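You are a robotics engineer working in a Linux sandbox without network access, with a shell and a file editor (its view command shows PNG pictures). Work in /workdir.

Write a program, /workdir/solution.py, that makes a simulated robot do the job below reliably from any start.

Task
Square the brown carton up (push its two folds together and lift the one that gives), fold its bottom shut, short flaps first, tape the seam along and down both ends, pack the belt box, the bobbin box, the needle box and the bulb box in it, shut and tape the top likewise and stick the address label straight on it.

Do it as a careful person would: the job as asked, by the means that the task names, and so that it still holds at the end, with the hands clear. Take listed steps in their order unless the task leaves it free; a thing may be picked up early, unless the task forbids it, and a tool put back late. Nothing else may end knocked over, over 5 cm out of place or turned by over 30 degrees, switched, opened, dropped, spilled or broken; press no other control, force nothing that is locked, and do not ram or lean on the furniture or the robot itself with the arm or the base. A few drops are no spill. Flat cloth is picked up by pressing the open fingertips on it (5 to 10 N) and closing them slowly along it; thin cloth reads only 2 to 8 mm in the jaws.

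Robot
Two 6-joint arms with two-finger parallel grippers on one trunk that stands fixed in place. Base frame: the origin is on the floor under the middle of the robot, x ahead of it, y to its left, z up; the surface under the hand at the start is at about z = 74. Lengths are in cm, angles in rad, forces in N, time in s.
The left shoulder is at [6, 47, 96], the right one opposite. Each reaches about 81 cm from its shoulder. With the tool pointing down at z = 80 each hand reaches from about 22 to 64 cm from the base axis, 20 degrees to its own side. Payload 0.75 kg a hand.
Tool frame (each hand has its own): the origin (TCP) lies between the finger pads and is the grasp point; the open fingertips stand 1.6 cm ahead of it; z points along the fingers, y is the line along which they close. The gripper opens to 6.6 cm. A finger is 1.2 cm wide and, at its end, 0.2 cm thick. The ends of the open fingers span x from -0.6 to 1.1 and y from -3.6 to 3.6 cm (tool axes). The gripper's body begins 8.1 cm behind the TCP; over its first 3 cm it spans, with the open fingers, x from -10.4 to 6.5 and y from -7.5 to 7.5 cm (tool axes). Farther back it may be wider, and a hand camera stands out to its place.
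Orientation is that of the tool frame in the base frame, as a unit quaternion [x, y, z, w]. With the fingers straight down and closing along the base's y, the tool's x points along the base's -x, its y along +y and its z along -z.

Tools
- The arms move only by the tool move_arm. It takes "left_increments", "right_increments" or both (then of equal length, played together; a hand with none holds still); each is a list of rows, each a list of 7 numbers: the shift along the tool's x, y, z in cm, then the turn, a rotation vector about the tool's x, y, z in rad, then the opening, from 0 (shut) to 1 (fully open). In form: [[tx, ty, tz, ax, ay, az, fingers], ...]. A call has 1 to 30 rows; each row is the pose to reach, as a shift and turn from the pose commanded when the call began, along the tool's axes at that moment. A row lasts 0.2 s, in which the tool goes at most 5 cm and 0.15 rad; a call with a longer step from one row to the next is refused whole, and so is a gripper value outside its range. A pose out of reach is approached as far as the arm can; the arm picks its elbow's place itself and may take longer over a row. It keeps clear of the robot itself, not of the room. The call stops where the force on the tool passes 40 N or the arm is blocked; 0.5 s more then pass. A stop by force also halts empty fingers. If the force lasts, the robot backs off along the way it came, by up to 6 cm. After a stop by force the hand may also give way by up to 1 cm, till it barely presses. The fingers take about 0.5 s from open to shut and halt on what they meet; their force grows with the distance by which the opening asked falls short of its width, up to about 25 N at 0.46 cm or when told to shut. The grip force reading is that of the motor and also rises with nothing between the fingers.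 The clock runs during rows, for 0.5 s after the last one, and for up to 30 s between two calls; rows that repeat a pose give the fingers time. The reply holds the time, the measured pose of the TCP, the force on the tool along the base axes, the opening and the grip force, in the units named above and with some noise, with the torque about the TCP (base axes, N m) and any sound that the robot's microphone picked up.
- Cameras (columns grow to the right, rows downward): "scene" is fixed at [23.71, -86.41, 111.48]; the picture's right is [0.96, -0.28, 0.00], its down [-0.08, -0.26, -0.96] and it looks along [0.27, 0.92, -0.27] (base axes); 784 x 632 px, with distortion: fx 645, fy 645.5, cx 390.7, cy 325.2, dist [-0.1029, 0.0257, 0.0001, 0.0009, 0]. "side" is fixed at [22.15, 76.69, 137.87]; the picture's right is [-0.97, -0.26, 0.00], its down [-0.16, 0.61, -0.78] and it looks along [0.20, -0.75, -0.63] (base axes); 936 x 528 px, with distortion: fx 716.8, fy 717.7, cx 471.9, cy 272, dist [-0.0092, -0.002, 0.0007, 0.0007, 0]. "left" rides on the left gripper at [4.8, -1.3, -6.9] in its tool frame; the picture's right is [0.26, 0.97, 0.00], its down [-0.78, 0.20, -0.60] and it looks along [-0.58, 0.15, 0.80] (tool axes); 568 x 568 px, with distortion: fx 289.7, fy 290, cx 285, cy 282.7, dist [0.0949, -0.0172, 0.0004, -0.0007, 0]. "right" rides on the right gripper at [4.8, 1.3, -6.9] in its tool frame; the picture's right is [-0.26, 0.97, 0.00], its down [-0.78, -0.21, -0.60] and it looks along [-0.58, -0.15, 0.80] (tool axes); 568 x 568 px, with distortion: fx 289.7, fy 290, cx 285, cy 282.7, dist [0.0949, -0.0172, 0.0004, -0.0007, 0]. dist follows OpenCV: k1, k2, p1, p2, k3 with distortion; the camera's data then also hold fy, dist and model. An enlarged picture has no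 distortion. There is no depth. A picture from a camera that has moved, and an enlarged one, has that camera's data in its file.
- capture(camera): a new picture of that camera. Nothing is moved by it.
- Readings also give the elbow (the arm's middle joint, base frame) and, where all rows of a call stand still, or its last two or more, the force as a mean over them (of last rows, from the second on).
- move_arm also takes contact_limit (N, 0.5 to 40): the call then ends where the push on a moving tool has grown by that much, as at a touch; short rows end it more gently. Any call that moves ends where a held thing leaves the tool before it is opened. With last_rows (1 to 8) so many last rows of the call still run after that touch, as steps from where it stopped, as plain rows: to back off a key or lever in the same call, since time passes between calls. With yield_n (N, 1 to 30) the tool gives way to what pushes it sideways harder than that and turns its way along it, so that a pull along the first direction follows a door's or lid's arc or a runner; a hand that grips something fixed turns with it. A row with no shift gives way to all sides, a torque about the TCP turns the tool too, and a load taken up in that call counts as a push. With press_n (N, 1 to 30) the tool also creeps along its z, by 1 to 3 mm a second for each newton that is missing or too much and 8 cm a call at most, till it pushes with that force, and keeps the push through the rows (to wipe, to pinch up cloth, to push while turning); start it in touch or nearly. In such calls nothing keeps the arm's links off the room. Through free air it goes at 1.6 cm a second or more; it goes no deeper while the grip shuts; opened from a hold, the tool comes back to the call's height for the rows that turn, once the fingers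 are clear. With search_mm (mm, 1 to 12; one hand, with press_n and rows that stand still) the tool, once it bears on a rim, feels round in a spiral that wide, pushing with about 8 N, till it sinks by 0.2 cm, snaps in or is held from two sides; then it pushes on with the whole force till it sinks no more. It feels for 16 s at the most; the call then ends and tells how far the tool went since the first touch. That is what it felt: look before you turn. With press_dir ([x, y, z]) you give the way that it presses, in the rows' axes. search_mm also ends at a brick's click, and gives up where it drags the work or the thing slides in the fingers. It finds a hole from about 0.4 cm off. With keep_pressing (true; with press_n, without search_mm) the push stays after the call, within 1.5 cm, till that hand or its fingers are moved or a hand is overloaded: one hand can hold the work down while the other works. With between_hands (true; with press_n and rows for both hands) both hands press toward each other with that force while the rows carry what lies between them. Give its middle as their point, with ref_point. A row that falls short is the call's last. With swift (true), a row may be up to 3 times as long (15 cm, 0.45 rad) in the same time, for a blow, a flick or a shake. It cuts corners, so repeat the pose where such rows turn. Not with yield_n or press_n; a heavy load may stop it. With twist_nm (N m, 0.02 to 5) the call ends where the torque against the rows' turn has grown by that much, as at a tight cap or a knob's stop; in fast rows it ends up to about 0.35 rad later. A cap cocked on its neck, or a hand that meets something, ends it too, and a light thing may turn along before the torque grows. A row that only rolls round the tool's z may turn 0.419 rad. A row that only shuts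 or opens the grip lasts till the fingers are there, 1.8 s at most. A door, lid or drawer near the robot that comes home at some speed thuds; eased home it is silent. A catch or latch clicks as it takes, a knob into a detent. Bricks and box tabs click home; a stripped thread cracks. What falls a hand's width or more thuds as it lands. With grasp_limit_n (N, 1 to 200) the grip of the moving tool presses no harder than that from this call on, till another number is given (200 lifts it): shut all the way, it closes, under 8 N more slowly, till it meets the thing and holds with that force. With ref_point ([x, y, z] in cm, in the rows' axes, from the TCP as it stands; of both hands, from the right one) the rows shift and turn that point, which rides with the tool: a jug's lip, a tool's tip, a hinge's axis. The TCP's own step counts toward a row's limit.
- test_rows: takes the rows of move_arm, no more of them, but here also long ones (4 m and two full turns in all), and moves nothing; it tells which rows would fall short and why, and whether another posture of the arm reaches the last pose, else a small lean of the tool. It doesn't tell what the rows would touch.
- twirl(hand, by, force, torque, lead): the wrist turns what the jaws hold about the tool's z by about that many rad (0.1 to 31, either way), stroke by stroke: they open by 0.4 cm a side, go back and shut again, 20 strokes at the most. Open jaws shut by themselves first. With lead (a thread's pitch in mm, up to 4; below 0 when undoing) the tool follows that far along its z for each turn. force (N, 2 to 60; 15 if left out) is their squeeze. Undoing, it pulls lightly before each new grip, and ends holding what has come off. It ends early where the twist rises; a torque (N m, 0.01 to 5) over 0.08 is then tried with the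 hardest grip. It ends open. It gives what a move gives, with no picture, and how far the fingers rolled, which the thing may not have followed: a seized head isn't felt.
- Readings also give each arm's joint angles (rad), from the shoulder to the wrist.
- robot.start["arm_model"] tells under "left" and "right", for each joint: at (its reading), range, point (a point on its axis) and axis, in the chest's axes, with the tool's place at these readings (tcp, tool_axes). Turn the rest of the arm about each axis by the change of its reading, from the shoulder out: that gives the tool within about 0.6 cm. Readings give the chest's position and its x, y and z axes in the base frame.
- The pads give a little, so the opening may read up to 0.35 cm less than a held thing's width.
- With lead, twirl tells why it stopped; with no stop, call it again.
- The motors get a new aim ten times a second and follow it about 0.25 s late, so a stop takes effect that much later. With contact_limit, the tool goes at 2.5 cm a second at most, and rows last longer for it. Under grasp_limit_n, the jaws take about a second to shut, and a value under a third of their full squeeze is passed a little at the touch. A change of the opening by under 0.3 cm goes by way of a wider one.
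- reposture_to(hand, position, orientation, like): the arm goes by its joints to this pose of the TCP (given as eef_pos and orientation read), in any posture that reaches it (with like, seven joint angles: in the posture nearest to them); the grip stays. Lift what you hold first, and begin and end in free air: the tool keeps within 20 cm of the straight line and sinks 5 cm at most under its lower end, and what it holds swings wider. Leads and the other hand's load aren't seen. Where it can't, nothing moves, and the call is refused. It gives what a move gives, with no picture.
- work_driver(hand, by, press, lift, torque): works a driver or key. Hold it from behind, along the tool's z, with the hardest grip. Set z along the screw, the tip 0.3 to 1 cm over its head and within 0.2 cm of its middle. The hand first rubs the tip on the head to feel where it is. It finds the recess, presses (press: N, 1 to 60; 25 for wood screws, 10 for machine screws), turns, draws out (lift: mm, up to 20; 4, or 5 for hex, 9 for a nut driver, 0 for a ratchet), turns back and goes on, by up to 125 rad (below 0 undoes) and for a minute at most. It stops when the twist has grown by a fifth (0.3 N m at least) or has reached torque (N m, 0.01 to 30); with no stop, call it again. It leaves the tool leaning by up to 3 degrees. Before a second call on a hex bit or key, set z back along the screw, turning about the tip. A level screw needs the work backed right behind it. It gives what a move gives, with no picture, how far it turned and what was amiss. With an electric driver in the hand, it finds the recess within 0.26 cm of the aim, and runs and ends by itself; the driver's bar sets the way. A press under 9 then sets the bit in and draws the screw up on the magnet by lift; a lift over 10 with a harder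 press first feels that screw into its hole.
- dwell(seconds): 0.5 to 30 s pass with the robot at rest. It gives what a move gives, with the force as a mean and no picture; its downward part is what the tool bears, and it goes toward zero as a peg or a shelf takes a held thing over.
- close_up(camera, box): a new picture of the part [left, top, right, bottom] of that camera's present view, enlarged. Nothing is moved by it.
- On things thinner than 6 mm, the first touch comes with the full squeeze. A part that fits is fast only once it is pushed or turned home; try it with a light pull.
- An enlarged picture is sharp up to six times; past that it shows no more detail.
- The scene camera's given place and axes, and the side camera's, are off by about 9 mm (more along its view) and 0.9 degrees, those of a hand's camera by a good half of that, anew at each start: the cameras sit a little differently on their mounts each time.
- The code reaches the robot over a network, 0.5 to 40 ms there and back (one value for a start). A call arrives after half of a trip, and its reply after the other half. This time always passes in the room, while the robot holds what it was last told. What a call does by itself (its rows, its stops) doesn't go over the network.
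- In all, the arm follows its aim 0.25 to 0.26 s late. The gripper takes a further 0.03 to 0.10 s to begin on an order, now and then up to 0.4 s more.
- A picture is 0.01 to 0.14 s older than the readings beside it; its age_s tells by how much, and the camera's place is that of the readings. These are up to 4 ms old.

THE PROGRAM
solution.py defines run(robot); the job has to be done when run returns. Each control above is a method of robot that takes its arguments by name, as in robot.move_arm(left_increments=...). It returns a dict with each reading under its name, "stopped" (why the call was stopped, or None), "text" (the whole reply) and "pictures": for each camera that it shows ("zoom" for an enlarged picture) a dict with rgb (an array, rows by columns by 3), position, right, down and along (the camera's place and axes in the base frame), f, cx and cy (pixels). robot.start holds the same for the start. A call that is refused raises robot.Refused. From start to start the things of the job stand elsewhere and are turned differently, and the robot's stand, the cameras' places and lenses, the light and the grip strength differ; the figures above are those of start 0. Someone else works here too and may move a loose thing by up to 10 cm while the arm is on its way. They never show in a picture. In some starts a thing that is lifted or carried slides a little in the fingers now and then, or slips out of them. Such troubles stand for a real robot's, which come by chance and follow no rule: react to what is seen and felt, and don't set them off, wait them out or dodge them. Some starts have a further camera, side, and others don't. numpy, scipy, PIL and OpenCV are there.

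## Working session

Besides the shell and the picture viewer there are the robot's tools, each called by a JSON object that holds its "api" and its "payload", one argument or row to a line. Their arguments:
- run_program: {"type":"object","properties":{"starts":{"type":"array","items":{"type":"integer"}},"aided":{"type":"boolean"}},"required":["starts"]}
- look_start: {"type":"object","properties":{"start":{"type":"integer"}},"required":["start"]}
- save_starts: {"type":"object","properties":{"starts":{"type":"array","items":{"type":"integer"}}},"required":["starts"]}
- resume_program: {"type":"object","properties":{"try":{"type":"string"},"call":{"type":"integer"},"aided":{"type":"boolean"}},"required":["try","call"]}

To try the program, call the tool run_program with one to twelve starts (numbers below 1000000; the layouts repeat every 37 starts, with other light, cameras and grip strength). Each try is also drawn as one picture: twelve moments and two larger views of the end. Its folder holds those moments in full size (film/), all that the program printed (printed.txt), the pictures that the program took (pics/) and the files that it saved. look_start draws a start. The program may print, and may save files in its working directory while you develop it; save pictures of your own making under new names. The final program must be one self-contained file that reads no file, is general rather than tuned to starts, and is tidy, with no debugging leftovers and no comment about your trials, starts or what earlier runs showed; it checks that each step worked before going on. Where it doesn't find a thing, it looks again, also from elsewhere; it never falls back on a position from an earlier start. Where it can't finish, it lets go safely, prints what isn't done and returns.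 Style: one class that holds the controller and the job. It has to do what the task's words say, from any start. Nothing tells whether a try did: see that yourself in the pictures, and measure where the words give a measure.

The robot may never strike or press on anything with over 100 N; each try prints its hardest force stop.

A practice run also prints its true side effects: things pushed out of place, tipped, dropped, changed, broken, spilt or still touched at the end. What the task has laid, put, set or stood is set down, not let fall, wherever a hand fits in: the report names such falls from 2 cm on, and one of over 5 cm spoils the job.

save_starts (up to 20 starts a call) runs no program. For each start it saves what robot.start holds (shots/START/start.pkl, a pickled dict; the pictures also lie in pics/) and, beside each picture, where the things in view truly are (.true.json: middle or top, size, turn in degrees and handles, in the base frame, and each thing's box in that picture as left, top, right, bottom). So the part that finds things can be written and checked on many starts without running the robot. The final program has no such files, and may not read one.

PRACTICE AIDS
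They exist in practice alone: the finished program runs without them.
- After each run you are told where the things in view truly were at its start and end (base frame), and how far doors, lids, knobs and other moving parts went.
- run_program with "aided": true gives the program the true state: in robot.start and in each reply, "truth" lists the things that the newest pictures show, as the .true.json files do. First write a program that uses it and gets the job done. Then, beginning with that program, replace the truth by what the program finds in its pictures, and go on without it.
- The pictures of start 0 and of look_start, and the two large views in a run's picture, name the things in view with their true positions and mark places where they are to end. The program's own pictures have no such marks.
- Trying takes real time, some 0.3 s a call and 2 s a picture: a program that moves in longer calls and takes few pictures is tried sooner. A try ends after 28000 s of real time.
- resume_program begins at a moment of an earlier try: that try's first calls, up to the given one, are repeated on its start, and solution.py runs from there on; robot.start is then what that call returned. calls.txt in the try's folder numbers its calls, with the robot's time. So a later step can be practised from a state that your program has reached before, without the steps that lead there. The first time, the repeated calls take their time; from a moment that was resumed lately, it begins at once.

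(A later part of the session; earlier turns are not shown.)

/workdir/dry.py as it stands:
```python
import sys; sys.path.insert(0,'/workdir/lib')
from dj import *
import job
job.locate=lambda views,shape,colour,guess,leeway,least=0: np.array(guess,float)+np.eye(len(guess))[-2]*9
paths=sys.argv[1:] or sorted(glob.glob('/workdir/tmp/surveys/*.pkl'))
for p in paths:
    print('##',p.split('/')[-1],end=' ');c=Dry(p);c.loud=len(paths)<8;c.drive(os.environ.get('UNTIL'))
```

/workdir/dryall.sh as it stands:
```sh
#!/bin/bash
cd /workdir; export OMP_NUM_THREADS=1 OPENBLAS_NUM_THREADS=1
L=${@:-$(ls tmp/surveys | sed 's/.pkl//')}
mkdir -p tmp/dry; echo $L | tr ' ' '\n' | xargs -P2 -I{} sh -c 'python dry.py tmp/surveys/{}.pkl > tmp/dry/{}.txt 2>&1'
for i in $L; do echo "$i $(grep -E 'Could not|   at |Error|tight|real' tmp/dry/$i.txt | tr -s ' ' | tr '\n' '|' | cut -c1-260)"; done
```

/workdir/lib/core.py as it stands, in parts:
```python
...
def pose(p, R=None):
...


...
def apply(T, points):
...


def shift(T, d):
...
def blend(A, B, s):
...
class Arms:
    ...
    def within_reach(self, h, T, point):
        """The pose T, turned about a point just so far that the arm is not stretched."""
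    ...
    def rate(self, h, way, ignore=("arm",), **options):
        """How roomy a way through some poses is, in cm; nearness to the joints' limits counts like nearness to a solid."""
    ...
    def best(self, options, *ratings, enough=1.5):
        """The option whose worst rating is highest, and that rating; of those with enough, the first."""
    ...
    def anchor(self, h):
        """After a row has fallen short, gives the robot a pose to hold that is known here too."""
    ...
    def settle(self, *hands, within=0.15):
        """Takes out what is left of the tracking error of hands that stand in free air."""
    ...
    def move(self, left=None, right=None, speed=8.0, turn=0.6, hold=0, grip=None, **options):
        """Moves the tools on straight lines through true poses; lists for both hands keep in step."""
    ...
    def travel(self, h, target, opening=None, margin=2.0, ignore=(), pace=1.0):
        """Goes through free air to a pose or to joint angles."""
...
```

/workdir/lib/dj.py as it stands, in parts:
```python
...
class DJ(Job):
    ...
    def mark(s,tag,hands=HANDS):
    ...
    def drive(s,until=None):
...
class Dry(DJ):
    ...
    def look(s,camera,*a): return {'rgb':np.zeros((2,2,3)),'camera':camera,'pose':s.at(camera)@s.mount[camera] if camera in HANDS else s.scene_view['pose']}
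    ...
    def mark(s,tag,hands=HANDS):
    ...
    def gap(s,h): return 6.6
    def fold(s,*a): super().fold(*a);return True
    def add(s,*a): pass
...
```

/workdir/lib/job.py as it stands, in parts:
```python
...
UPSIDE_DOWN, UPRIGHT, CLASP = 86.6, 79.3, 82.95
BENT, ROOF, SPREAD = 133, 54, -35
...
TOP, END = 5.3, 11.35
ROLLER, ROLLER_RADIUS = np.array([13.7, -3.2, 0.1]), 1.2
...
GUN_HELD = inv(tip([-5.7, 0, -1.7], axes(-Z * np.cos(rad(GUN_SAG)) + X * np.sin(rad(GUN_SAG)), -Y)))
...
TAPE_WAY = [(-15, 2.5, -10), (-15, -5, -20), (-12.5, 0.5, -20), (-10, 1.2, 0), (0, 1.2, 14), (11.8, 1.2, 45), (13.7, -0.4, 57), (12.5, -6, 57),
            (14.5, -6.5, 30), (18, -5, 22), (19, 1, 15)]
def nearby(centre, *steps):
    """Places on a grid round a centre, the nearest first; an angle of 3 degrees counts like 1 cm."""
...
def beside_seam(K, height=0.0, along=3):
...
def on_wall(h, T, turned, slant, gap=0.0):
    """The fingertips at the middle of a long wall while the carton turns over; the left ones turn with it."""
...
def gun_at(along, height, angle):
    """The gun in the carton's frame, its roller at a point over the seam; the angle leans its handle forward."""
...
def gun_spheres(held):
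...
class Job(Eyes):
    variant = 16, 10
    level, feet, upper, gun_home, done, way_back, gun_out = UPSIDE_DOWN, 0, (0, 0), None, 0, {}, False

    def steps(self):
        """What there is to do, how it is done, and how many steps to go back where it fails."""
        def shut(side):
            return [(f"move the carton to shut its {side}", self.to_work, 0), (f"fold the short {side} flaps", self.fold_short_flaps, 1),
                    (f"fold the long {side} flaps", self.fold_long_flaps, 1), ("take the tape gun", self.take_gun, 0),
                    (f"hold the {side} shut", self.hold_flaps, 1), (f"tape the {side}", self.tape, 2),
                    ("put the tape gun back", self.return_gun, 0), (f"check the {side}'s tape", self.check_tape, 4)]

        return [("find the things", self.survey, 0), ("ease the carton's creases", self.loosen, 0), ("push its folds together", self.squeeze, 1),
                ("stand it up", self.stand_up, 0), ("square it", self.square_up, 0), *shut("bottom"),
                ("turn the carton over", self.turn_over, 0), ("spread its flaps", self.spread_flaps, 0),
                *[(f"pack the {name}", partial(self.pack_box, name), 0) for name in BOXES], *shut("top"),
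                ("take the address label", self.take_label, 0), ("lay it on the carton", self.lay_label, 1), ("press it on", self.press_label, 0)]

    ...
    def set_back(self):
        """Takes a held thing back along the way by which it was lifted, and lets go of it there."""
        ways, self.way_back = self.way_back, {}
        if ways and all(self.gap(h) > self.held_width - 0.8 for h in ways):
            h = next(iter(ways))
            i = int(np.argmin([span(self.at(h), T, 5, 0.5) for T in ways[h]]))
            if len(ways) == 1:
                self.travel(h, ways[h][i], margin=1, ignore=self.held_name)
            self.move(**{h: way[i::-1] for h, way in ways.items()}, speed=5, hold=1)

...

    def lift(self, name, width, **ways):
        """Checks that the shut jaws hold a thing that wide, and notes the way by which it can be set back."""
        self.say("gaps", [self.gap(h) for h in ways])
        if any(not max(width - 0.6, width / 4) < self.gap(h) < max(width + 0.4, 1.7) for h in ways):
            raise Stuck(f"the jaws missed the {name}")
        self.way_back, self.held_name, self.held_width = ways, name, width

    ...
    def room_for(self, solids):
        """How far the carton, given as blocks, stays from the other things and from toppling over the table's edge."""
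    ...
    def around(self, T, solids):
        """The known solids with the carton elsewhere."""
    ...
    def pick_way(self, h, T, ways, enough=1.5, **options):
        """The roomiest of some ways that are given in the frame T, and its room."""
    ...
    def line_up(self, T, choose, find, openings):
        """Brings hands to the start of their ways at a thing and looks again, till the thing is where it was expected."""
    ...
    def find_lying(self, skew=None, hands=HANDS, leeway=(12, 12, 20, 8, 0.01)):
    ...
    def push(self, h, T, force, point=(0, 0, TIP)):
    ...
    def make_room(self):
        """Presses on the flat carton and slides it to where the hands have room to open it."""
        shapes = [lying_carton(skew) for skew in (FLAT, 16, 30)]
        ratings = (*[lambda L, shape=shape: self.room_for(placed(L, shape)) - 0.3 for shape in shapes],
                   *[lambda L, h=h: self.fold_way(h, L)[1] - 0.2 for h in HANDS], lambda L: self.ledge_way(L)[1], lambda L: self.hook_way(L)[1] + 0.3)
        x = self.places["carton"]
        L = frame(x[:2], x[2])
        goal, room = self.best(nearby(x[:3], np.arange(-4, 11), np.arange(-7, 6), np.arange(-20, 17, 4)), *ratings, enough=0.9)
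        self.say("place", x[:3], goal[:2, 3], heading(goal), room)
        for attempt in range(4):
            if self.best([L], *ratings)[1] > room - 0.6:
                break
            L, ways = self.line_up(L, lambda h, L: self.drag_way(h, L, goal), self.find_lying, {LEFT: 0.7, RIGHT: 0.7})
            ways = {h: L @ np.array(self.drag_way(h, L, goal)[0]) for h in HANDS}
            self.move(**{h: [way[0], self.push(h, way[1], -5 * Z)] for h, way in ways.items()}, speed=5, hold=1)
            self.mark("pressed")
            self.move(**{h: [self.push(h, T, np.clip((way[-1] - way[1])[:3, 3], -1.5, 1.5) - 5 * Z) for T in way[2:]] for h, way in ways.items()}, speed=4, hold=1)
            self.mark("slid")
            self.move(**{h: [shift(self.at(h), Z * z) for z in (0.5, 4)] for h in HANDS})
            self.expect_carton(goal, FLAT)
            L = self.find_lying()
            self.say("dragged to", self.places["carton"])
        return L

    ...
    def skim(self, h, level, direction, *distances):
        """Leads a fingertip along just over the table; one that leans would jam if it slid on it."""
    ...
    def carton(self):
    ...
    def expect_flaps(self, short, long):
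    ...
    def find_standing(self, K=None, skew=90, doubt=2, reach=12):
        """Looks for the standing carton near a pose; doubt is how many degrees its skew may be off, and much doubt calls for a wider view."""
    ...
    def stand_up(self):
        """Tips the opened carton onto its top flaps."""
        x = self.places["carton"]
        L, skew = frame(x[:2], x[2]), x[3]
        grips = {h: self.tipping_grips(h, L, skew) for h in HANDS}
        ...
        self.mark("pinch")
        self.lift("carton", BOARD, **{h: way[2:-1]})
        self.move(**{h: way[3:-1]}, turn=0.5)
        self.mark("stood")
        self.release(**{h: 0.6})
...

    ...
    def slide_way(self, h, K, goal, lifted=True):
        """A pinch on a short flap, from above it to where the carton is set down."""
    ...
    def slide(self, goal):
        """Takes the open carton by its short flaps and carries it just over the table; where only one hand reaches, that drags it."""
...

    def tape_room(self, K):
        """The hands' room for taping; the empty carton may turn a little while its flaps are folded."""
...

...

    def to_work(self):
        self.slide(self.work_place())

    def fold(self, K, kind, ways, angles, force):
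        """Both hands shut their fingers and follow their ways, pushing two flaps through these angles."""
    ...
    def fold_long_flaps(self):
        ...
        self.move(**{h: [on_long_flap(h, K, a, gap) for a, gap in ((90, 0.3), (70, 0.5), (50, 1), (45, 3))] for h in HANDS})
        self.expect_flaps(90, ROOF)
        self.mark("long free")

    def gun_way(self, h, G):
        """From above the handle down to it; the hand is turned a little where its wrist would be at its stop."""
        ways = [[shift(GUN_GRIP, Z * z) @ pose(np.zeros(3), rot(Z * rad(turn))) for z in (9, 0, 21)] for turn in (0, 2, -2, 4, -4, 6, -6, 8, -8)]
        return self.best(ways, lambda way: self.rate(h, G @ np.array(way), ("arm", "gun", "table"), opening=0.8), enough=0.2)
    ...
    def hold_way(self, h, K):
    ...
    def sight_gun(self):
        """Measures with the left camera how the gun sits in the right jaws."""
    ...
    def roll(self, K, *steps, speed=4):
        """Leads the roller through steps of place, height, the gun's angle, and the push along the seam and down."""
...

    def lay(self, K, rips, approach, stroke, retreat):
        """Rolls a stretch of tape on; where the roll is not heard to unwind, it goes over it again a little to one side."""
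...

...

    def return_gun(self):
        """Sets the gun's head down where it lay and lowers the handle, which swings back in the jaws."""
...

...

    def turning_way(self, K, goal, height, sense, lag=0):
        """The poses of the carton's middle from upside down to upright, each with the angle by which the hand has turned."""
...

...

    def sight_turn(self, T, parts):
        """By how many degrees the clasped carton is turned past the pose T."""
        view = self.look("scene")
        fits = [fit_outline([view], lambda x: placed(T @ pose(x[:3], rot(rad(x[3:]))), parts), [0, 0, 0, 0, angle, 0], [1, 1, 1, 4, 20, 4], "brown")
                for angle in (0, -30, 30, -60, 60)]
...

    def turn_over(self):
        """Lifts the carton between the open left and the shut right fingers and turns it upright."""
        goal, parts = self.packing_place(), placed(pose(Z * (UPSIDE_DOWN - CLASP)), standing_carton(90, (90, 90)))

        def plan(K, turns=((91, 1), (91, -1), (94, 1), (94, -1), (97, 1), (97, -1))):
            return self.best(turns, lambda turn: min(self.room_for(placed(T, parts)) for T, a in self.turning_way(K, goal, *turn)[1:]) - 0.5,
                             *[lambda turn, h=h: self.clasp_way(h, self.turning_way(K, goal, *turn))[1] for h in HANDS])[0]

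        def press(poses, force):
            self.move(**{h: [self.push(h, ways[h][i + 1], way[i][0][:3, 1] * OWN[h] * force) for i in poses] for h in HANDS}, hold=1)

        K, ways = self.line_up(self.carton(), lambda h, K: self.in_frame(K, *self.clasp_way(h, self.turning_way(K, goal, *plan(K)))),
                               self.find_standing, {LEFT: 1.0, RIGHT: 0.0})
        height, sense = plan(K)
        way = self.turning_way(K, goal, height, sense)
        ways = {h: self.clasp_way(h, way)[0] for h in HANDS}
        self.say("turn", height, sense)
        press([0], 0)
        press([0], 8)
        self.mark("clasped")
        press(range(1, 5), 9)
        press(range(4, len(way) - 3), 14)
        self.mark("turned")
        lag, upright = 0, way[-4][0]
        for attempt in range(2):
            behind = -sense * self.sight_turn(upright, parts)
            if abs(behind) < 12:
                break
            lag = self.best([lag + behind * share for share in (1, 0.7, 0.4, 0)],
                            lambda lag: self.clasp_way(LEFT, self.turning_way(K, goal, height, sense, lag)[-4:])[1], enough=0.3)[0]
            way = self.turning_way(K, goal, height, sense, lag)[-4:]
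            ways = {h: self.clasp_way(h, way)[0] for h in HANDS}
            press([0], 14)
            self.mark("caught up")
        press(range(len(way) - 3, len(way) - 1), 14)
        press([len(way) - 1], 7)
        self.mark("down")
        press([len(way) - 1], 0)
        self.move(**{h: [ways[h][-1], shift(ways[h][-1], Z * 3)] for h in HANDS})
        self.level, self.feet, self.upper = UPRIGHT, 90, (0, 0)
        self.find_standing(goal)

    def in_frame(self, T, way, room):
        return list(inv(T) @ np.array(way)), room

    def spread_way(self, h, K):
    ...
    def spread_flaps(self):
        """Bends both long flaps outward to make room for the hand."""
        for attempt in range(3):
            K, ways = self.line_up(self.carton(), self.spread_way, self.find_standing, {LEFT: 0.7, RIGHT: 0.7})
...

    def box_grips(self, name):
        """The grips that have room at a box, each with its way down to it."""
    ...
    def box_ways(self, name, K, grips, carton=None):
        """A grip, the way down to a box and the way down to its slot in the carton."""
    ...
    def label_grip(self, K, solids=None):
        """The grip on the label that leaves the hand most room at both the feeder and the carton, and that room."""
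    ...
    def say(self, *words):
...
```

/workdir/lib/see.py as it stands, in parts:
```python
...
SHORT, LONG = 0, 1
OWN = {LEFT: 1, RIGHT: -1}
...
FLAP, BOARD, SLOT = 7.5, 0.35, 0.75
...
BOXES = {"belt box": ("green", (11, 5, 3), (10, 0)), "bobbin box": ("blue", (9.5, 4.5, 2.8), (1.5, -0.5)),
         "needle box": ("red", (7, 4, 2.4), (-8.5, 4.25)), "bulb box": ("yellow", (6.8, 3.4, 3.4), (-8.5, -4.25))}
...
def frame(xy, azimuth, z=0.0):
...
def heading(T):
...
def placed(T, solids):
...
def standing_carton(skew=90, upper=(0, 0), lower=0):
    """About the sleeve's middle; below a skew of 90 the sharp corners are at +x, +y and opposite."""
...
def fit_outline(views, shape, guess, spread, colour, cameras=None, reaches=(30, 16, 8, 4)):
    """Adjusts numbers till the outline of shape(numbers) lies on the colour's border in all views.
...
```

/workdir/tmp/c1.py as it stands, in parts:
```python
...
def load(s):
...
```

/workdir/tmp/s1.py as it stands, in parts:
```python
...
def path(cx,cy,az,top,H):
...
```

```bash
cd /workdir; grep -E "^ G|rip|snap|bare" runs/096_start14/log.txt | awk '/#69[0-9]|#7[0-7][0-9]|! 69|! 7[0-7]|bare/' | cut -c1-150 | head -40; python - <<'E'
import pickle,cv2,numpy as np
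ims=[]
for f in (777,884,1029):
    V=pickle.load(open(f'/workdir/runs/096_start14/trouble_{f}.pkl','rb'))
    ims+=[cv2.resize(v['rgb'][...,::-1],(400,400)) for v in V if v['camera']=='left'][-3:]
cv2.imwrite('/workdir/tmp/m.png',np.vstack([np.hstack(ims[i:i+3]) for i in (0,3,6)]))
E
```

```text
 G approach #703 est [-14.9   0.1  -5. ] true [-14.7   0.1  -5.2] axis [0. 1.] b -20/-20 K [0. 0.] 0 g 2.17 cmd [-15.  -0.  -5.]
   ! 705 ['heard: rip, snap, rip']
 G stroke   #706 est [-11.2   0.1   0.9] true [-12.6   0.   -0.4] axis [1. 1.] b -22/-17 K [0. 0.] 0 g 2.29 cmd [-9.8 -0.3  1. ]
 G approach #714 est [-10.5   0.1   2.3] true [-10.6  -0.1   2.2] axis [ 2. -0.] b -0/0 K [0. 0.] 0 g 2.17 cmd [-10.5  -0.    2.4]
   ! 716 ['heard: rip, rip, rip']
 G stroke   #717 est [-3.   0.1  1.5] true [-2.7  0.4  1.4] axis [2. 1.] b 6/6 K [0. 0.] 0 g 2.17 cmd [-2.4  1.7 -0.7]
 G swapped  #722 est [-2.8  0.1  1.4] true [-2.7  0.4  1.4] axis [2. 1.] b 6/6 K [ 0.1 -0. ] 0 g 2.17 cmd [-2.4  1.7 -0.7]
   ! 724 ['heard: rip, rip']
 G at 2     #725 est [ 1.8 -0.1  1.4] true [1.6 0.6 1.4] axis [2. 2.] b 11/11 K [ 0.1 -0. ] 0 g 2.17 cmd [ 2.9  2.  -1.2]
   ! 727 ['heard: rip']
 G at 6     #728 est [ 6.4 -0.4  1.4] true [6.2 0.2 1.4] axis [3. 1.] b 14/14 K [ 0.1 -0. ] 0 g 2.17 cmd [ 7.5  1.9 -1.2]
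   ! 730 ['heard: rip']
 G at 10    #731 est [10.2 -0.3  1.4] true [9.7 0.4 1.5] axis [3. 1.] b 16/17 K [ 0.1 -0. ] 0 g 2.17 cmd [11.4  1.8 -1.2]
 G at 12    #734 est [13.8  0.5 -0.8] true [13.8  1.  -0.8] axis [2. 1.] b 43/42 K [ 0.1 -0. ] 0 g 2.17 cmd [13.3  0.9 -0.8]
 G approach #741 est [13.7 -0.1 -0.6] true [13.9  0.5 -0.7] axis [3. 0.] b 57/56 K [ 0.1 -0. ] 0 g 2.17 cmd [13.8 -0.  -0.4]
   ! 743 ['heard: rip']
 G stroke   #744 est [10.9  0.1 -4.9] true [12.6  1.5 -6.4] axis [ 9. -1.] b 58/51 K [ 0.1 -0. ] 0 g 2.29 cmd [ 9.3  0.3 -5. ]
   ! 748 ['heard: snap']
 G cut      #749 est [18.7  0.2  5.7] true [19.8 -0.4  5.6] axis [ 2. -2.] b 10/7 K [ 0.1 -0. ] 0 g 2.23 cmd [19. -0.  5.]
   bare left 0.0 [1.3]
Could not check the top's tape: a stretch of the seam is bare.
   bare left 0.0 [1.3]
Could not check the top's tape: a stretch of the seam is bare.
   bare left 0.0 [1.3]
Could not check the top's tape: a stretch of the seam is bare.
```

View /workdir/tmp/m.png

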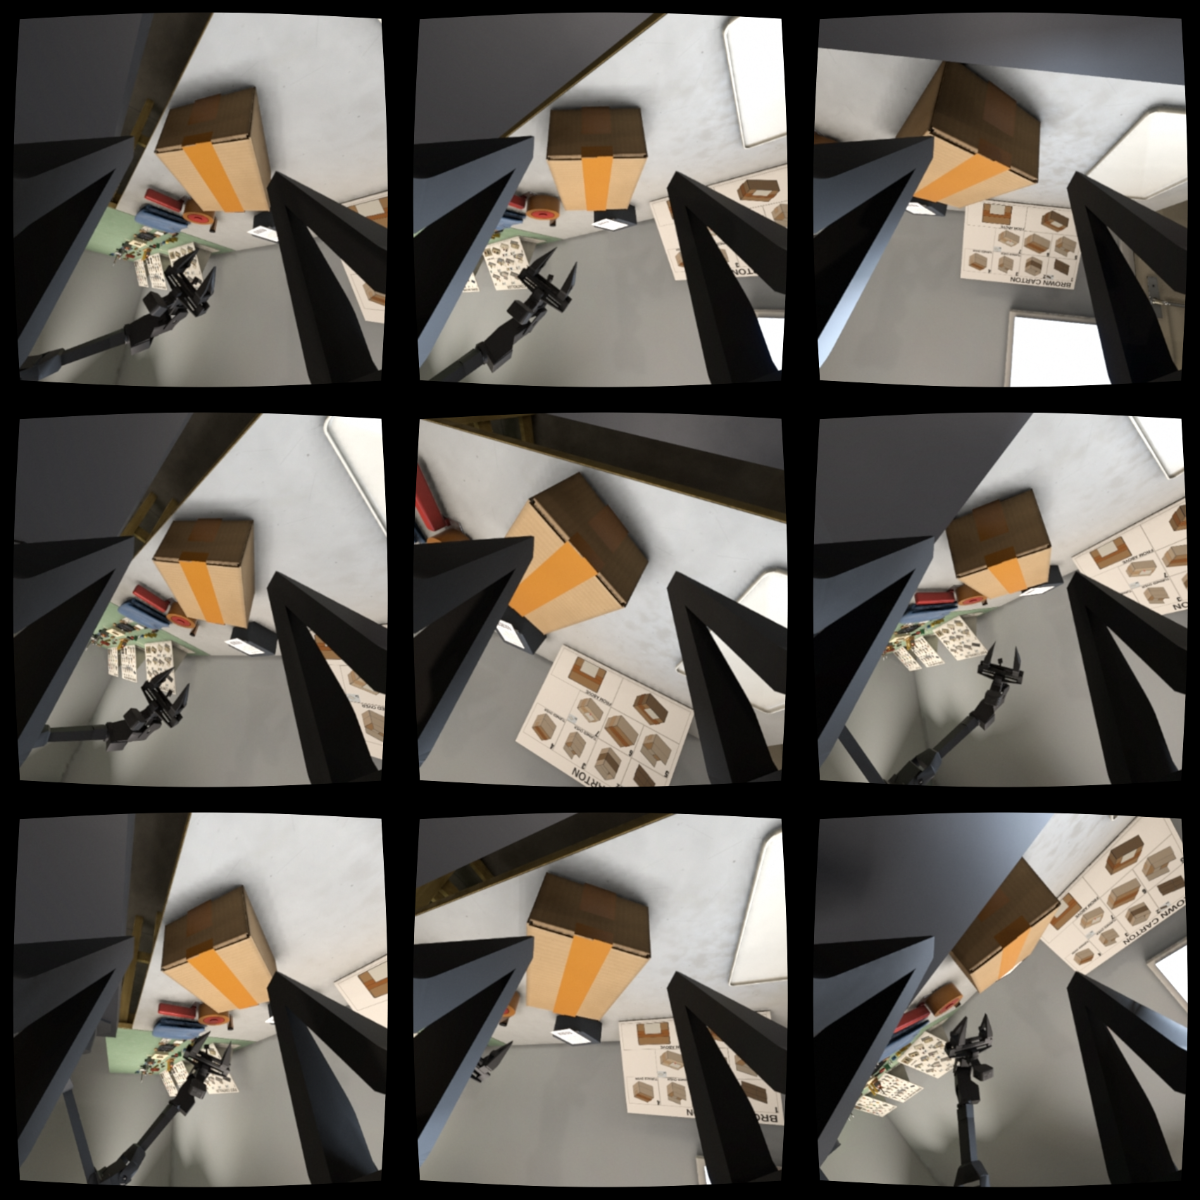

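```bash
cd /workdir; python - <<'E'
p='lib/job.py';s=open(p).read()
def sub(a,b,n=1):
    global s
    assert s.count(a)>=1,a
    s=s.replace(a,b)
def between(a,b,new):
    global s
    i=s.index(a);j=s.index(b,i);s=s[:i]+new+s[j:]
sub("    variant = 16, 10\n","")
sub("level, feet, upper, gun_home, done, way_back, gun_out = UPSIDE_DOWN, 0, (0, 0), None, 0, {}, False",
    "level, feet, upper, gun_home, done, way_back, gun_out, bound_for = UPSIDE_DOWN, 0, (0, 0), None, 0, {}, False, None")
sub('''("turn the carton over", self.turn_over, 0), ("spread its flaps", self.spread_flaps, 0),''',
    '''("turn the carton over", self.turn_over, 0), ("spread its flaps", self.spread_flaps, 0),''')
sub("if ways and all(self.gap(h) > self.held_width - 0.8 for h in ways):","if ways and all(self.grips(h, self.held_width) for h in ways):")
sub('''    def lift(self, name, width, **ways):''','''    def grips(self, h, width):
        return max(width - 0.6, width / 4) < self.gap(h) < max(width + 0.4, 1.7)

    def lift(self, name, width, **ways):''')
sub("if any(not max(width - 0.6, width / 4) < self.gap(h) < max(width + 0.4, 1.7) for h in ways):","if not all(self.grips(h, width) for h in ways):")

# stand_up: an earlier attempt may have left the carton standing
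sub('''        x = self.places["carton"]
        L, skew = frame(x[:2], x[2]), x[3]
        grips = {h''','''        if self.bound_for is not None:
            with suppress(Stuck):
                return self.find_standing(self.bound_for, self.places["carton"][3] + 5, 10)
            self.find_lying(leeway=(12, 12, 30, 10, 0.01))
        x = self.places["carton"]
        L, skew = frame(x[:2], x[2]), x[3]
        grips = {h''')
sub('''        self.lift("carton", BOARD, **{h: way[2:-1]})
''','''        self.lift("carton", BOARD, **{h: way[2:-1]})
        self.bound_for = K
''')

# taping
between("    def tape_room(self, K):","    def to_work(self):",'''    def tape_room(self, K, turns=(0,)):
        """The hands' room for taping, with the carton turned by each of some angles."""
        ways = [[K @ frame((0, 0), turn) @ gun_at(*at) @ inv(GUN_HELD) for at in TAPE_WAY] for turn in turns]
        return min(*[self.rate(RIGHT, way, ("arm", "carton", "gun"), opening=0.3, load=gun_spheres(GUN_HELD)) for way in ways],
                   self.rate(LEFT, [beside_seam(K, 3), beside_seam(K)], ("arm", "carton"), opening=0))

    def work_place(self):
        """Where the hands can shut and tape the carton; the empty one turns a little while its flaps are folded."""
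        K, parts, closed = self.carton(), standing_carton(90, self.upper, self.feet), standing_carton(90, (90, 90), 90)
        places = [shift(T, Z * self.level) for T in nearby([37.5, -11, 147], np.arange(-4.5, 8, 1.5), np.arange(-4.5, 17, 1.5), np.arange(-15, 22, 3))]
        goal, room = self.best(places, lambda T: self.tape_room(T, (0,) if self.feet else (-7, 2)),
                               lambda T: self.label_grip(T, self.around(T, closed))[1] + 0.3 if self.feet else np.inf,
                               *[lambda T, h=h, way=way: way(h, T)[1] for h in HANDS for way in (self.short_way, self.long_way)],
                               lambda T: self.hold_way(LEFT, T)[1], lambda T: min(self.room_for(placed(blend(K, T, s), parts)) for s in (0.5, 1)),
                               *[lambda T, h=h: self.slide_way(h, T, T)[1] for h in HANDS], enough=1.3)
        self.say("work at", goal[:2, 3], heading(goal), room)
        return goal

''')
sub('''        self.expect_flaps(90, ROOF)
        self.mark("long free")
''','''        self.expect_flaps(90, ROOF)
        self.mark("long free")
        self.move(grip={LEFT: 0.7, RIGHT: 0.7}, hold=1)
        if self.tape_room(self.find_standing()) < -1:
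            self.carry(self.work_place())
''')
between("    def lay(self, K","    def return_gun(self):",'''    def lay(self, K, rips, approach, stroke, retreat, sides=(0, 0.9, -0.9, 1.7, -1.7, 0), least=1):
        """Rolls a stretch of tape on; where the roll is not heard to unwind, it goes over it again a little to one side."""
        self.heard = []
        for count, side in enumerate(sides, 1):
            T = K @ pose(Y * side)
            self.roll(T, *approach, speed=7)
            self.settle(RIGHT)
            self.mark("approach")
            self.roll(T, *stroke)
            self.mark("stroke")
            if count == len(sides) or count >= least and self.heard.count("rip") >= rips:
                return T
            self.say("no rips at" if count >= least else "again", side, stroke[0])
            self.roll(T, *retreat)

    def tape(self):
        """Rolls the tape up the far end, along the seam and down the near end, and cuts it."""
        K, wall, top = self.carton(), END + ROLLER_RADIUS, ROLLER_RADIUS
        G = K @ gun_at(-15, 2.5, -10)
        self.travel(RIGHT, self.within_reach(RIGHT, G @ inv(self.held), apply(G, ROLLER)), pace=0.6, margin=1)
        self.sight_gun()
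        self.lay(K, 1, [(-15.5, 0, -15), (-15, -5, -20)], [(-wall, -5, -20, 2), (-wall, -5, -20, 6), (-wall, -0.5, -20, 6), (-wall, 0.5, -20, 4)],
                 [(-wall, 0.5, -20), (-15, 0.5, -20)])
        self.roll(K, (-wall, 1, -20), (-wall - 0.3, top + 1.3, -10), (-10.5, top + 1.3, 0))
        self.sight_gun()
        T = self.lay(K, 2, [(-10.5, top + 1.2, 0)], [(-10.5, top, 0, 0, 8), (-2.5, top, 6, 1, 8), (-2.5, top, 6, 0, 8)],
                     [(-2.5, top + 1.5, 6), (-10.5, top + 1.5, 0)]) @ pose(-Y * 0.4)
        self.move(left=shift(self.goal(LEFT), Z * 7))
        self.travel(LEFT, beside_seam(K, 3), opening=0, margin=1)
        self.move(left=self.push(LEFT, beside_seam(K), -12 * Z), speed=5)
        self.roll(T, (2, top, 11, 1, 10), (10.3, top, 16, 1, 10))
        self.mark("at 10")
        self.roll(T, (11.8, top, 45, 1, 6), (wall, top + 0.3, 48), (wall + 1.2, top, 55))
        self.lay(T, 1, [(wall + 1.2, -0.4, 57)], [(wall, -0.4, 57, -6.5), (wall, -5.5, 57, -6.5, 1)], [(wall + 1.2, -5.5, 57)],
                 (0, -1, -1.8, 0.9, -0.6), 2)
        self.heard = []
        self.roll(K, (wall, -6, 50), (wall + 2, -6.5, 30), (18, -5, 22), speed=6)
        for at in ((19, 1, 15), (19, 5, 10), (22, 5, 10)):
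            if "snap" not in self.heard:
                self.roll(K, at, speed=6)
        self.mark("cut")
        self.move(left=shift(self.goal(LEFT), Z * 7))

''')

# turning over
between("    def turning_way(self","    def sight_turn(self",'''    def carrying_way(self, K, goal):
        """The poses of the carton's middle on its way just over the table, each with the angle by which it has turned over."""
        start, end = (shift(T, Z * (CLASP - T[2, 3])) for T in (K, goal))
        return [(T, 0) for T in (start, *(shift(blend(start, end, s), Z * 1.8) for s in np.linspace(0, 1, 5)), shift(end, -Z * 0.3))]

    def turning_way(self, K, goal, height, sense, lag=0):
        """The like from upside down to upright."""
        start, end = (shift(T, Z * (CLASP - T[2, 3])) for T in (K, goal))
        high = frame([np.clip(goal[0, 3], 35.5, 40), goal[1, 3]], 180, height)
        steps = ([(start, 0)] + [(blend(shift(start, Z * 3), high, s), 0) for s in (0, 0.33, 0.67)] + [(high, a) for a in range(0, 180, 15)]
                 + [(T, 180 + lag) for T in (high, blend(high, shift(end, Z * 3), 0.5), shift(end, Z * 3), shift(end, -Z * 0.3))])
        return [(T @ pose(np.zeros(3), rot(Y * rad(a * sense))), a) for T, a in steps]

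    def clasp_way(self, h, steps):
        """From beside a long wall to it and along with the carton."""
        ways = [[on_wall(h, *steps[0], slant, 2.5)] + [on_wall(h, T, a, slant) for T, a in steps] + [on_wall(h, *steps[-1], slant, 2.5)]
                for slant in (0, 12, 24, 34)]
        return self.pick_way(h, np.eye(4), ways, 1.2, ignore=("arm", "carton"), opening=float(h == LEFT))

    def clasped_parts(self):
        return placed(pose(Z * (self.level - CLASP)), standing_carton(90, self.upper, self.feet))

    def clasp_ratings(self, steps):
        """How to rate an option for which steps(option) gives the clasped carton's poses."""
        parts = self.clasped_parts()
        return (*[lambda option, h=h: self.clasp_way(h, steps(option))[1] for h in HANDS],
                lambda option: min(self.room_for(placed(T, parts)) for T, _ in steps(option)[1:]) - 0.5)

    def clasp(self, steps):
        """Takes the carton between the open left and the shut right fingers; steps(K) gives its way from K on."""
        K = self.line_up(self.carton(), lambda h, K: self.in_frame(K, *self.clasp_way(h, steps(K))), self.find_standing, {LEFT: 1.0, RIGHT: 0.0})[0]
        way = steps(K)
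        hands = {h: self.clasp_way(h, way)[0] for h in HANDS}
        grips = [(T, {h: hands[h][i] for h in HANDS}) for i, (T, _) in enumerate(way, 1)]
        for force in (0, 8):
            self.bear(grips[:1], force)
        self.mark("clasped")
        return K, grips

    def bear(self, grips, force):
        """Leads the clasped carton on, with the hands pressing toward each other."""
        self.move(**{h: [self.push(h, hands[h], T[:3, 1] * OWN[h] * force) for T, hands in grips] for h in HANDS}, hold=1)

    def unclasp(self, grips, goal):
        for force in (7, 0):
            self.bear(grips[-1:], force)
        self.mark("down")
        T, hands = grips[-1]
        self.move(**{h: [shift(hands[h], Z * z - T[:3, 1] * OWN[h] * 2.5) for z in (0, 3)] for h in HANDS})
        self.find_standing(goal)

    def carry(self, goal):
        """Moves the carton, whose short flaps cannot be pinched any more."""
        grips = self.clasp(lambda K: self.carrying_way(K, goal))[1]
        self.bear(grips[1:-1], 14 if self.feet else 9)
        self.unclasp(grips, goal)

    def packing_place(self, places=None):
        """Where the left hand can reach both the boxes and the inside of the upright carton, and its room there."""
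        places = places or [shift(T, Z * UPRIGHT) for T in nearby([36, -2, 185], np.arange(-6, 5, 2), np.arange(-10, 11, 2), np.arange(-20, 31, 10))]
        spread, grips = standing_carton(90, (0, SPREAD), 90), {name: self.box_grips(name) for name in BOXES}
        goal, room = self.best(places, lambda K: self.room_for(placed(K, spread)) - 0.5,
                               *[lambda K, name=name: self.box_ways(name, K, grips[name], spread)[1] + 0.55 for name in BOXES],
                               *[lambda K, h=h: min(self.slide_way(h, K, K)[1], self.spread_way(h, K)[1]) for h in HANDS], enough=1.0)
        self.say("pack at", goal[:2, 3], heading(goal), room)
        return goal, room

''')
sub("    def sight_turn(self, T, parts):","    def sight_turn(self, T):")
sub('''        view = self.look("scene")
        fits = [fit_outline([view], lambda x: placed(T @ pose(x[:3], rot(rad(x[3:]))), parts)''','''        view, parts = self.look("scene"), self.clasped_parts()
        fits = [fit_outline([view], lambda x: placed(T @ pose(x[:3], rot(rad(x[3:]))), parts)''')
between("    def turn_over(self):","    def in_frame(self",'''    def turn_over(self):
        """Brings the carton to where the hands have room, lifts it between them and turns it upright."""
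        ends = [self.packing_place()[0], *(frame(xy, 180, UPRIGHT) for xy in ((36, -2), (37, -6), (37, 2)))]
        turns = [(end, height, sense) for end in ends for height in (91, 94) for sense in (1, -1)]

        def plan(K):
            return self.best(turns, *self.clasp_ratings(lambda turn: self.turning_way(K, *turn)), enough=0.9)

        K = self.carton()
        if plan(K)[1] < 0.7:
            places = [shift(T, Z * self.level) for T in nearby([36.5, -6, 168], np.arange(-3, 4, 1.5), np.arange(-6, 7, 3), np.arange(-16, 17, 8))]
            goal, room = self.best(places, *self.clasp_ratings(lambda T: self.carrying_way(K, T)), lambda T: plan(T @ frame((0, 0), -5))[1], enough=0.9)
            self.say("carry to", goal[:2, 3], heading(goal), room)
            self.carry(goal)
        K, grips = self.clasp(lambda K: self.turning_way(K, *plan(K)[0]))
        (goal, height, sense), room = plan(K)
        self.say("turn", goal[:2, 3], height, sense, room)
        self.bear(grips[1:5], 9)
        self.bear(grips[4:-3], 14)
        self.mark("turned")
        lag, upright = 0, grips[-4][0]
        for attempt in range(2):
            behind = -sense * self.sight_turn(upright)
            if abs(behind) < 12:
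                break
            left = [inv(on_wall(LEFT, T, 180 + lag, 0)) @ hands[LEFT] for T, hands in grips[-4:]]

            def caught_up(lag):
                return [on_wall(LEFT, T, a, 0) @ slant for (T, a), slant in zip(self.turning_way(K, goal, height, sense, lag)[-4:], left)]

            lag = self.best([lag + behind * share for share in (1, 0.7, 0.4, 0)],
                            lambda lag: self.rate(LEFT, caught_up(lag), ("arm", "carton"), opening=1), enough=0.3)[0]
            grips = [(T, {**hands, LEFT: P}) for (T, _), (_, hands), P in zip(self.turning_way(K, goal, height, sense, lag)[-4:], grips[-4:], caught_up(lag))]
            self.bear(grips[:1], 14)
            self.mark("caught up")
        self.bear(grips[-3:-1], 14)
        self.level, self.feet, self.upper = UPRIGHT, 90, (0, 0)
        self.unclasp(grips, goal)

''')
sub('''        """Bends both long flaps outward to make room for the hand."""
''','''        """Moves the carton to where it can be packed, and bends both long flaps outward to make room for the hand."""
        goal, room = self.packing_place()
        if self.packing_place([self.carton()])[1] < room - 0.5:
            self.slide(goal)
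''')
open(p,'w').write(s)
E
sed -n '/def turn_over/,/def in_frame/p' lib/job.py | head -5 >/dev/null; python - <<'E'
import sys; sys.path.insert(0,'/workdir/lib')
from job import *
T=frame((36,-2),180,91)@pose(np.zeros(3),rot(Y*rad(180)))
for sl in (12,):
    A=[inv(on_wall(LEFT,T@pose(np.zeros(3),rot(Y*rad(l))),180+l,0))@on_wall(LEFT,T@pose(np.zeros(3),rot(Y*rad(l))),180+l,sl) for l in (0,40)]
    print(np.round(A[0],2),np.round(A[1],2))
E
```

```text
[[ 0.99 -0.17 -0.01  0.02]
 [ 0.17  0.98  0.12 -0.2 ]
 [-0.01 -0.12  0.99  0.01]
 [ 0.    0.    0.    1.  ]] [[ 0.98 -0.18 -0.01  0.01]
 [ 0.18  0.98  0.1  -0.15]
 [-0.01 -0.1   1.    0.01]
 [ 0.    0.    0.    1.  ]]
```

```bash
cd /workdir; python - <<'E'
p='lib/job.py';s=open(p).read()
def sub(a,b,n=1):
    global s
    assert s.count(a)>=1,a
    s=s.replace(a,b)
def between(a,b,new):
    global s
    i=s.index(a);j=s.index(b,i);s=s[:i]+new+s[j:]
between("    def clasp_way(self","    def packing_place(self",'''    def clasp_slant(self, h, steps, slants=(0, 12, 24, 34)):
        """The slant at which a hand has most room from beside a long wall to it and along with the carton, and that room."""
        def way(slant):
            return [on_wall(h, T, a, slant, gap) for (T, a), gap in [(steps[0], 2.5), *((step, 0) for step in steps), (steps[-1], 2.5)]]

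        return self.best(slants, lambda slant: self.rate(h, way(slant), ("arm", "carton"), opening=float(h == LEFT)), enough=1.2)

    def clasped_parts(self):
        return placed(pose(Z * (self.level - CLASP)), standing_carton(90, self.upper, self.feet))

    def clasp_ratings(self, steps):
        """How to rate an option for which steps(option) gives the clasped carton's poses."""
        parts = self.clasped_parts()
        return (*[lambda option, h=h: self.clasp_slant(h, steps(option))[1] for h in HANDS],
                lambda option: min(self.room_for(placed(T, parts)) for T, _ in steps(option)[1:]) - 0.5)

    def clasp(self, steps):
        """Takes the carton between the open left and the shut right fingers; steps(K) gives its way from K on."""
        def choose(h, K):
            way = steps(K)
            slant, room = self.clasp_slant(h, way)
            return [inv(K) @ on_wall(h, *way[0], slant, 2.5)], room

        K = self.line_up(self.carton(), choose, self.find_standing, {LEFT: 1.0, RIGHT: 0.0})[0]
        way = steps(K)
        self.slants = {h: self.clasp_slant(h, way)[0] for h in HANDS}
        for force in (0, 8):
            self.bear(way[:1], force)
        self.mark("clasped")
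        return K, way

    def bear(self, steps, force):
        """Leads the clasped carton on, with the hands pressing toward each other."""
        self.move(**{h: [self.push(h, on_wall(h, T, a, self.slants[h]), T[:3, 1] * OWN[h] * force) for T, a in steps] for h in HANDS}, hold=1)

    def unclasp(self, way, goal):
        for force in (7, 0):
            self.bear(way[-1:], force)
        self.mark("down")
        self.move(**{h: [shift(on_wall(h, *way[-1], self.slants[h], 2.5), Z * z) for z in (0, 3)] for h in HANDS})
        self.find_standing(goal)

    def carry(self, goal):
        """Moves the carton when its short flaps cannot be pinched any more."""
        way = self.clasp(lambda K: self.carrying_way(K, goal))[1]
        self.bear(way[1:-1], 14 if self.feet else 9)
        self.unclasp(way, goal)

''')
between("        K, grips = self.clasp(lambda K: self.turning_way","    def in_frame(self",'''        K, way = self.clasp(lambda K: self.turning_way(K, *plan(K)[0]))
        (goal, height, sense), room = plan(K)
        self.say("turn", goal[:2, 3], height, sense, room, self.slants)
        self.bear(way[1:5], 9)
        self.bear(way[4:-3], 14)
        self.mark("turned")
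        lag, upright = 0, way[-4][0]
        for attempt in range(2):
            behind = -sense * self.sight_turn(upright)
            if abs(behind) < 12:
                break
            lag = self.best([lag + behind * share for share in (1, 0.7, 0.4, 0)], enough=0.3, *[
                lambda lag: self.clasp_slant(LEFT, self.turning_way(K, goal, height, sense, lag)[-4:], [self.slants[LEFT]])[1]])[0]
            way = self.turning_way(K, goal, height, sense, lag)
            self.bear(way[-4:-3], 14)
            self.mark("caught up")
        self.bear(way[-3:-1], 14)
        self.level, self.feet, self.upper = UPRIGHT, 90, (0, 0)
        self.unclasp(way, goal)

''')
sub('''            lag = self.best([lag + behind * share for share in (1, 0.7, 0.4, 0)], enough=0.3, *[
                lambda lag: self.clasp_slant(LEFT, self.turning_way(K, goal, height, sense, lag)[-4:], [self.slants[LEFT]])[1]])[0]
''','''            ways = {more: self.turning_way(K, goal, height, sense, more) for more in lag + behind * np.array([1, 0.7, 0.4, 0])}
            lag = self.best(ways, lambda more: self.clasp_slant(LEFT, ways[more][-4:], [self.slants[LEFT]])[1], enough=0.3)[0]
''')
sub("            way = self.turning_way(K, goal, height, sense, lag)\n","            way = ways[lag]\n")
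open(p,'w').write(s)
p='lib/dj.py';s=open(p).read()
sub("    def fold(s,*a): super().fold(*a);return True","""    def fold(s,K,kind,*a):
        super().fold(K,kind,*a)
        if kind==LONG and not s.feet: s.places['carton'][2]-=float(os.environ.get('TURN',8))
        return True
    def touch_table(s,*a): super().touch_table(*a);return 0""")
open(p,'w').write(s)
E
sed -i 's/cut -c1-260/cut -c1-200/' dryall.sh; time ./dryall.sh 01 03 04 09 17 21; grep -E "carry|turn |pack at|work at" tmp/dry/0[349].txt tmp/dry/17.txt
```

```text
01 real 25s|
03 real 47s|
04 real 43s|
09 real 62s|
17 real 49s|
21 real 62s|
tmp/dry/03.txt:   work at [ 37.5 -11. ] 147.0 1.3
tmp/dry/03.txt:   pack at [38. -2.] -175.0 1.0
tmp/dry/03.txt:   carry to [36.5 -6. ] 168.0 0.2
tmp/dry/03.txt:   turn [38. -2.] 91 1 0.2 {'left': 0, 'right': 0}
tmp/dry/03.txt:   pack at [38. -2.] -175.0 1.0
tmp/dry/03.txt:   pack at [38. -2.] -175.0 1.0
tmp/dry/03.txt:   work at [ 39. -11.] 147.0 1.3
tmp/dry/04.txt:   work at [ 37.5 -11. ] 147.0 1.3
tmp/dry/04.txt:   pack at [34. -6.] 175.0 1.0
tmp/dry/04.txt:   carry to [36.5 -6. ] 168.0 0.9
tmp/dry/04.txt:   turn [34. -6.] 91 1 0.9 {'left': 0, 'right': 0}
tmp/dry/04.txt:   pack at [34. -6.] 175.0 1.0
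tmp/dry/04.txt:   pack at [34. -6.] 175.0 1.0
tmp/dry/04.txt:   work at [ 39. -11.] 147.0 1.3
tmp/dry/09.txt:   work at [ 37.5 -11. ] 147.0 1.3
tmp/dry/09.txt:   pack at [32. -8.] 175.0 0.8
tmp/dry/09.txt:   carry to [36.5 -6. ] 176.0 0.9
tmp/dry/09.txt:   turn [32. -8.] 91 1 0.9 {'left': 0, 'right': 0}
tmp/dry/09.txt:   pack at [32. -8.] 175.0 0.8
tmp/dry/09.txt:   pack at [32. -8.] 175.0 0.8
tmp/dry/09.txt:   work at [ 39. -11.] 147.0 1.3
tmp/dry/17.txt:   work at [ 37.5 -11. ] 147.0 1.3
tmp/dry/17.txt:   pack at [36. -2.] -175.0 1.0
tmp/dry/17.txt:   carry to [36.5 -6. ] 168.0 0.6
tmp/dry/17.txt:   turn [37. -6.] 91 1 0.6 {'left': 0, 'right': 0}
tmp/dry/17.txt:   pack at [36. -2.] -175.0 1.0
tmp/dry/17.txt:   pack at [37. -6.] 180.0 0.8
tmp/dry/17.txt:   work at [ 39. -11.] 147.0 1.3
real	2m52.670s
user	4m40.338s
sys	0m7.009s
```

```bash
cd /workdir
cat > solution.py <<'E'
import sys; sys.path.insert(0,'/workdir/lib')
from dj import *
def run(robot):
    c=DJ(robot);c.guns=1;c.watch=1;c.loud=True;c.shoot='all';c.patience=2;c.quiet=True
    c.drive('push its folds')
E
```

```text
(no output)
```

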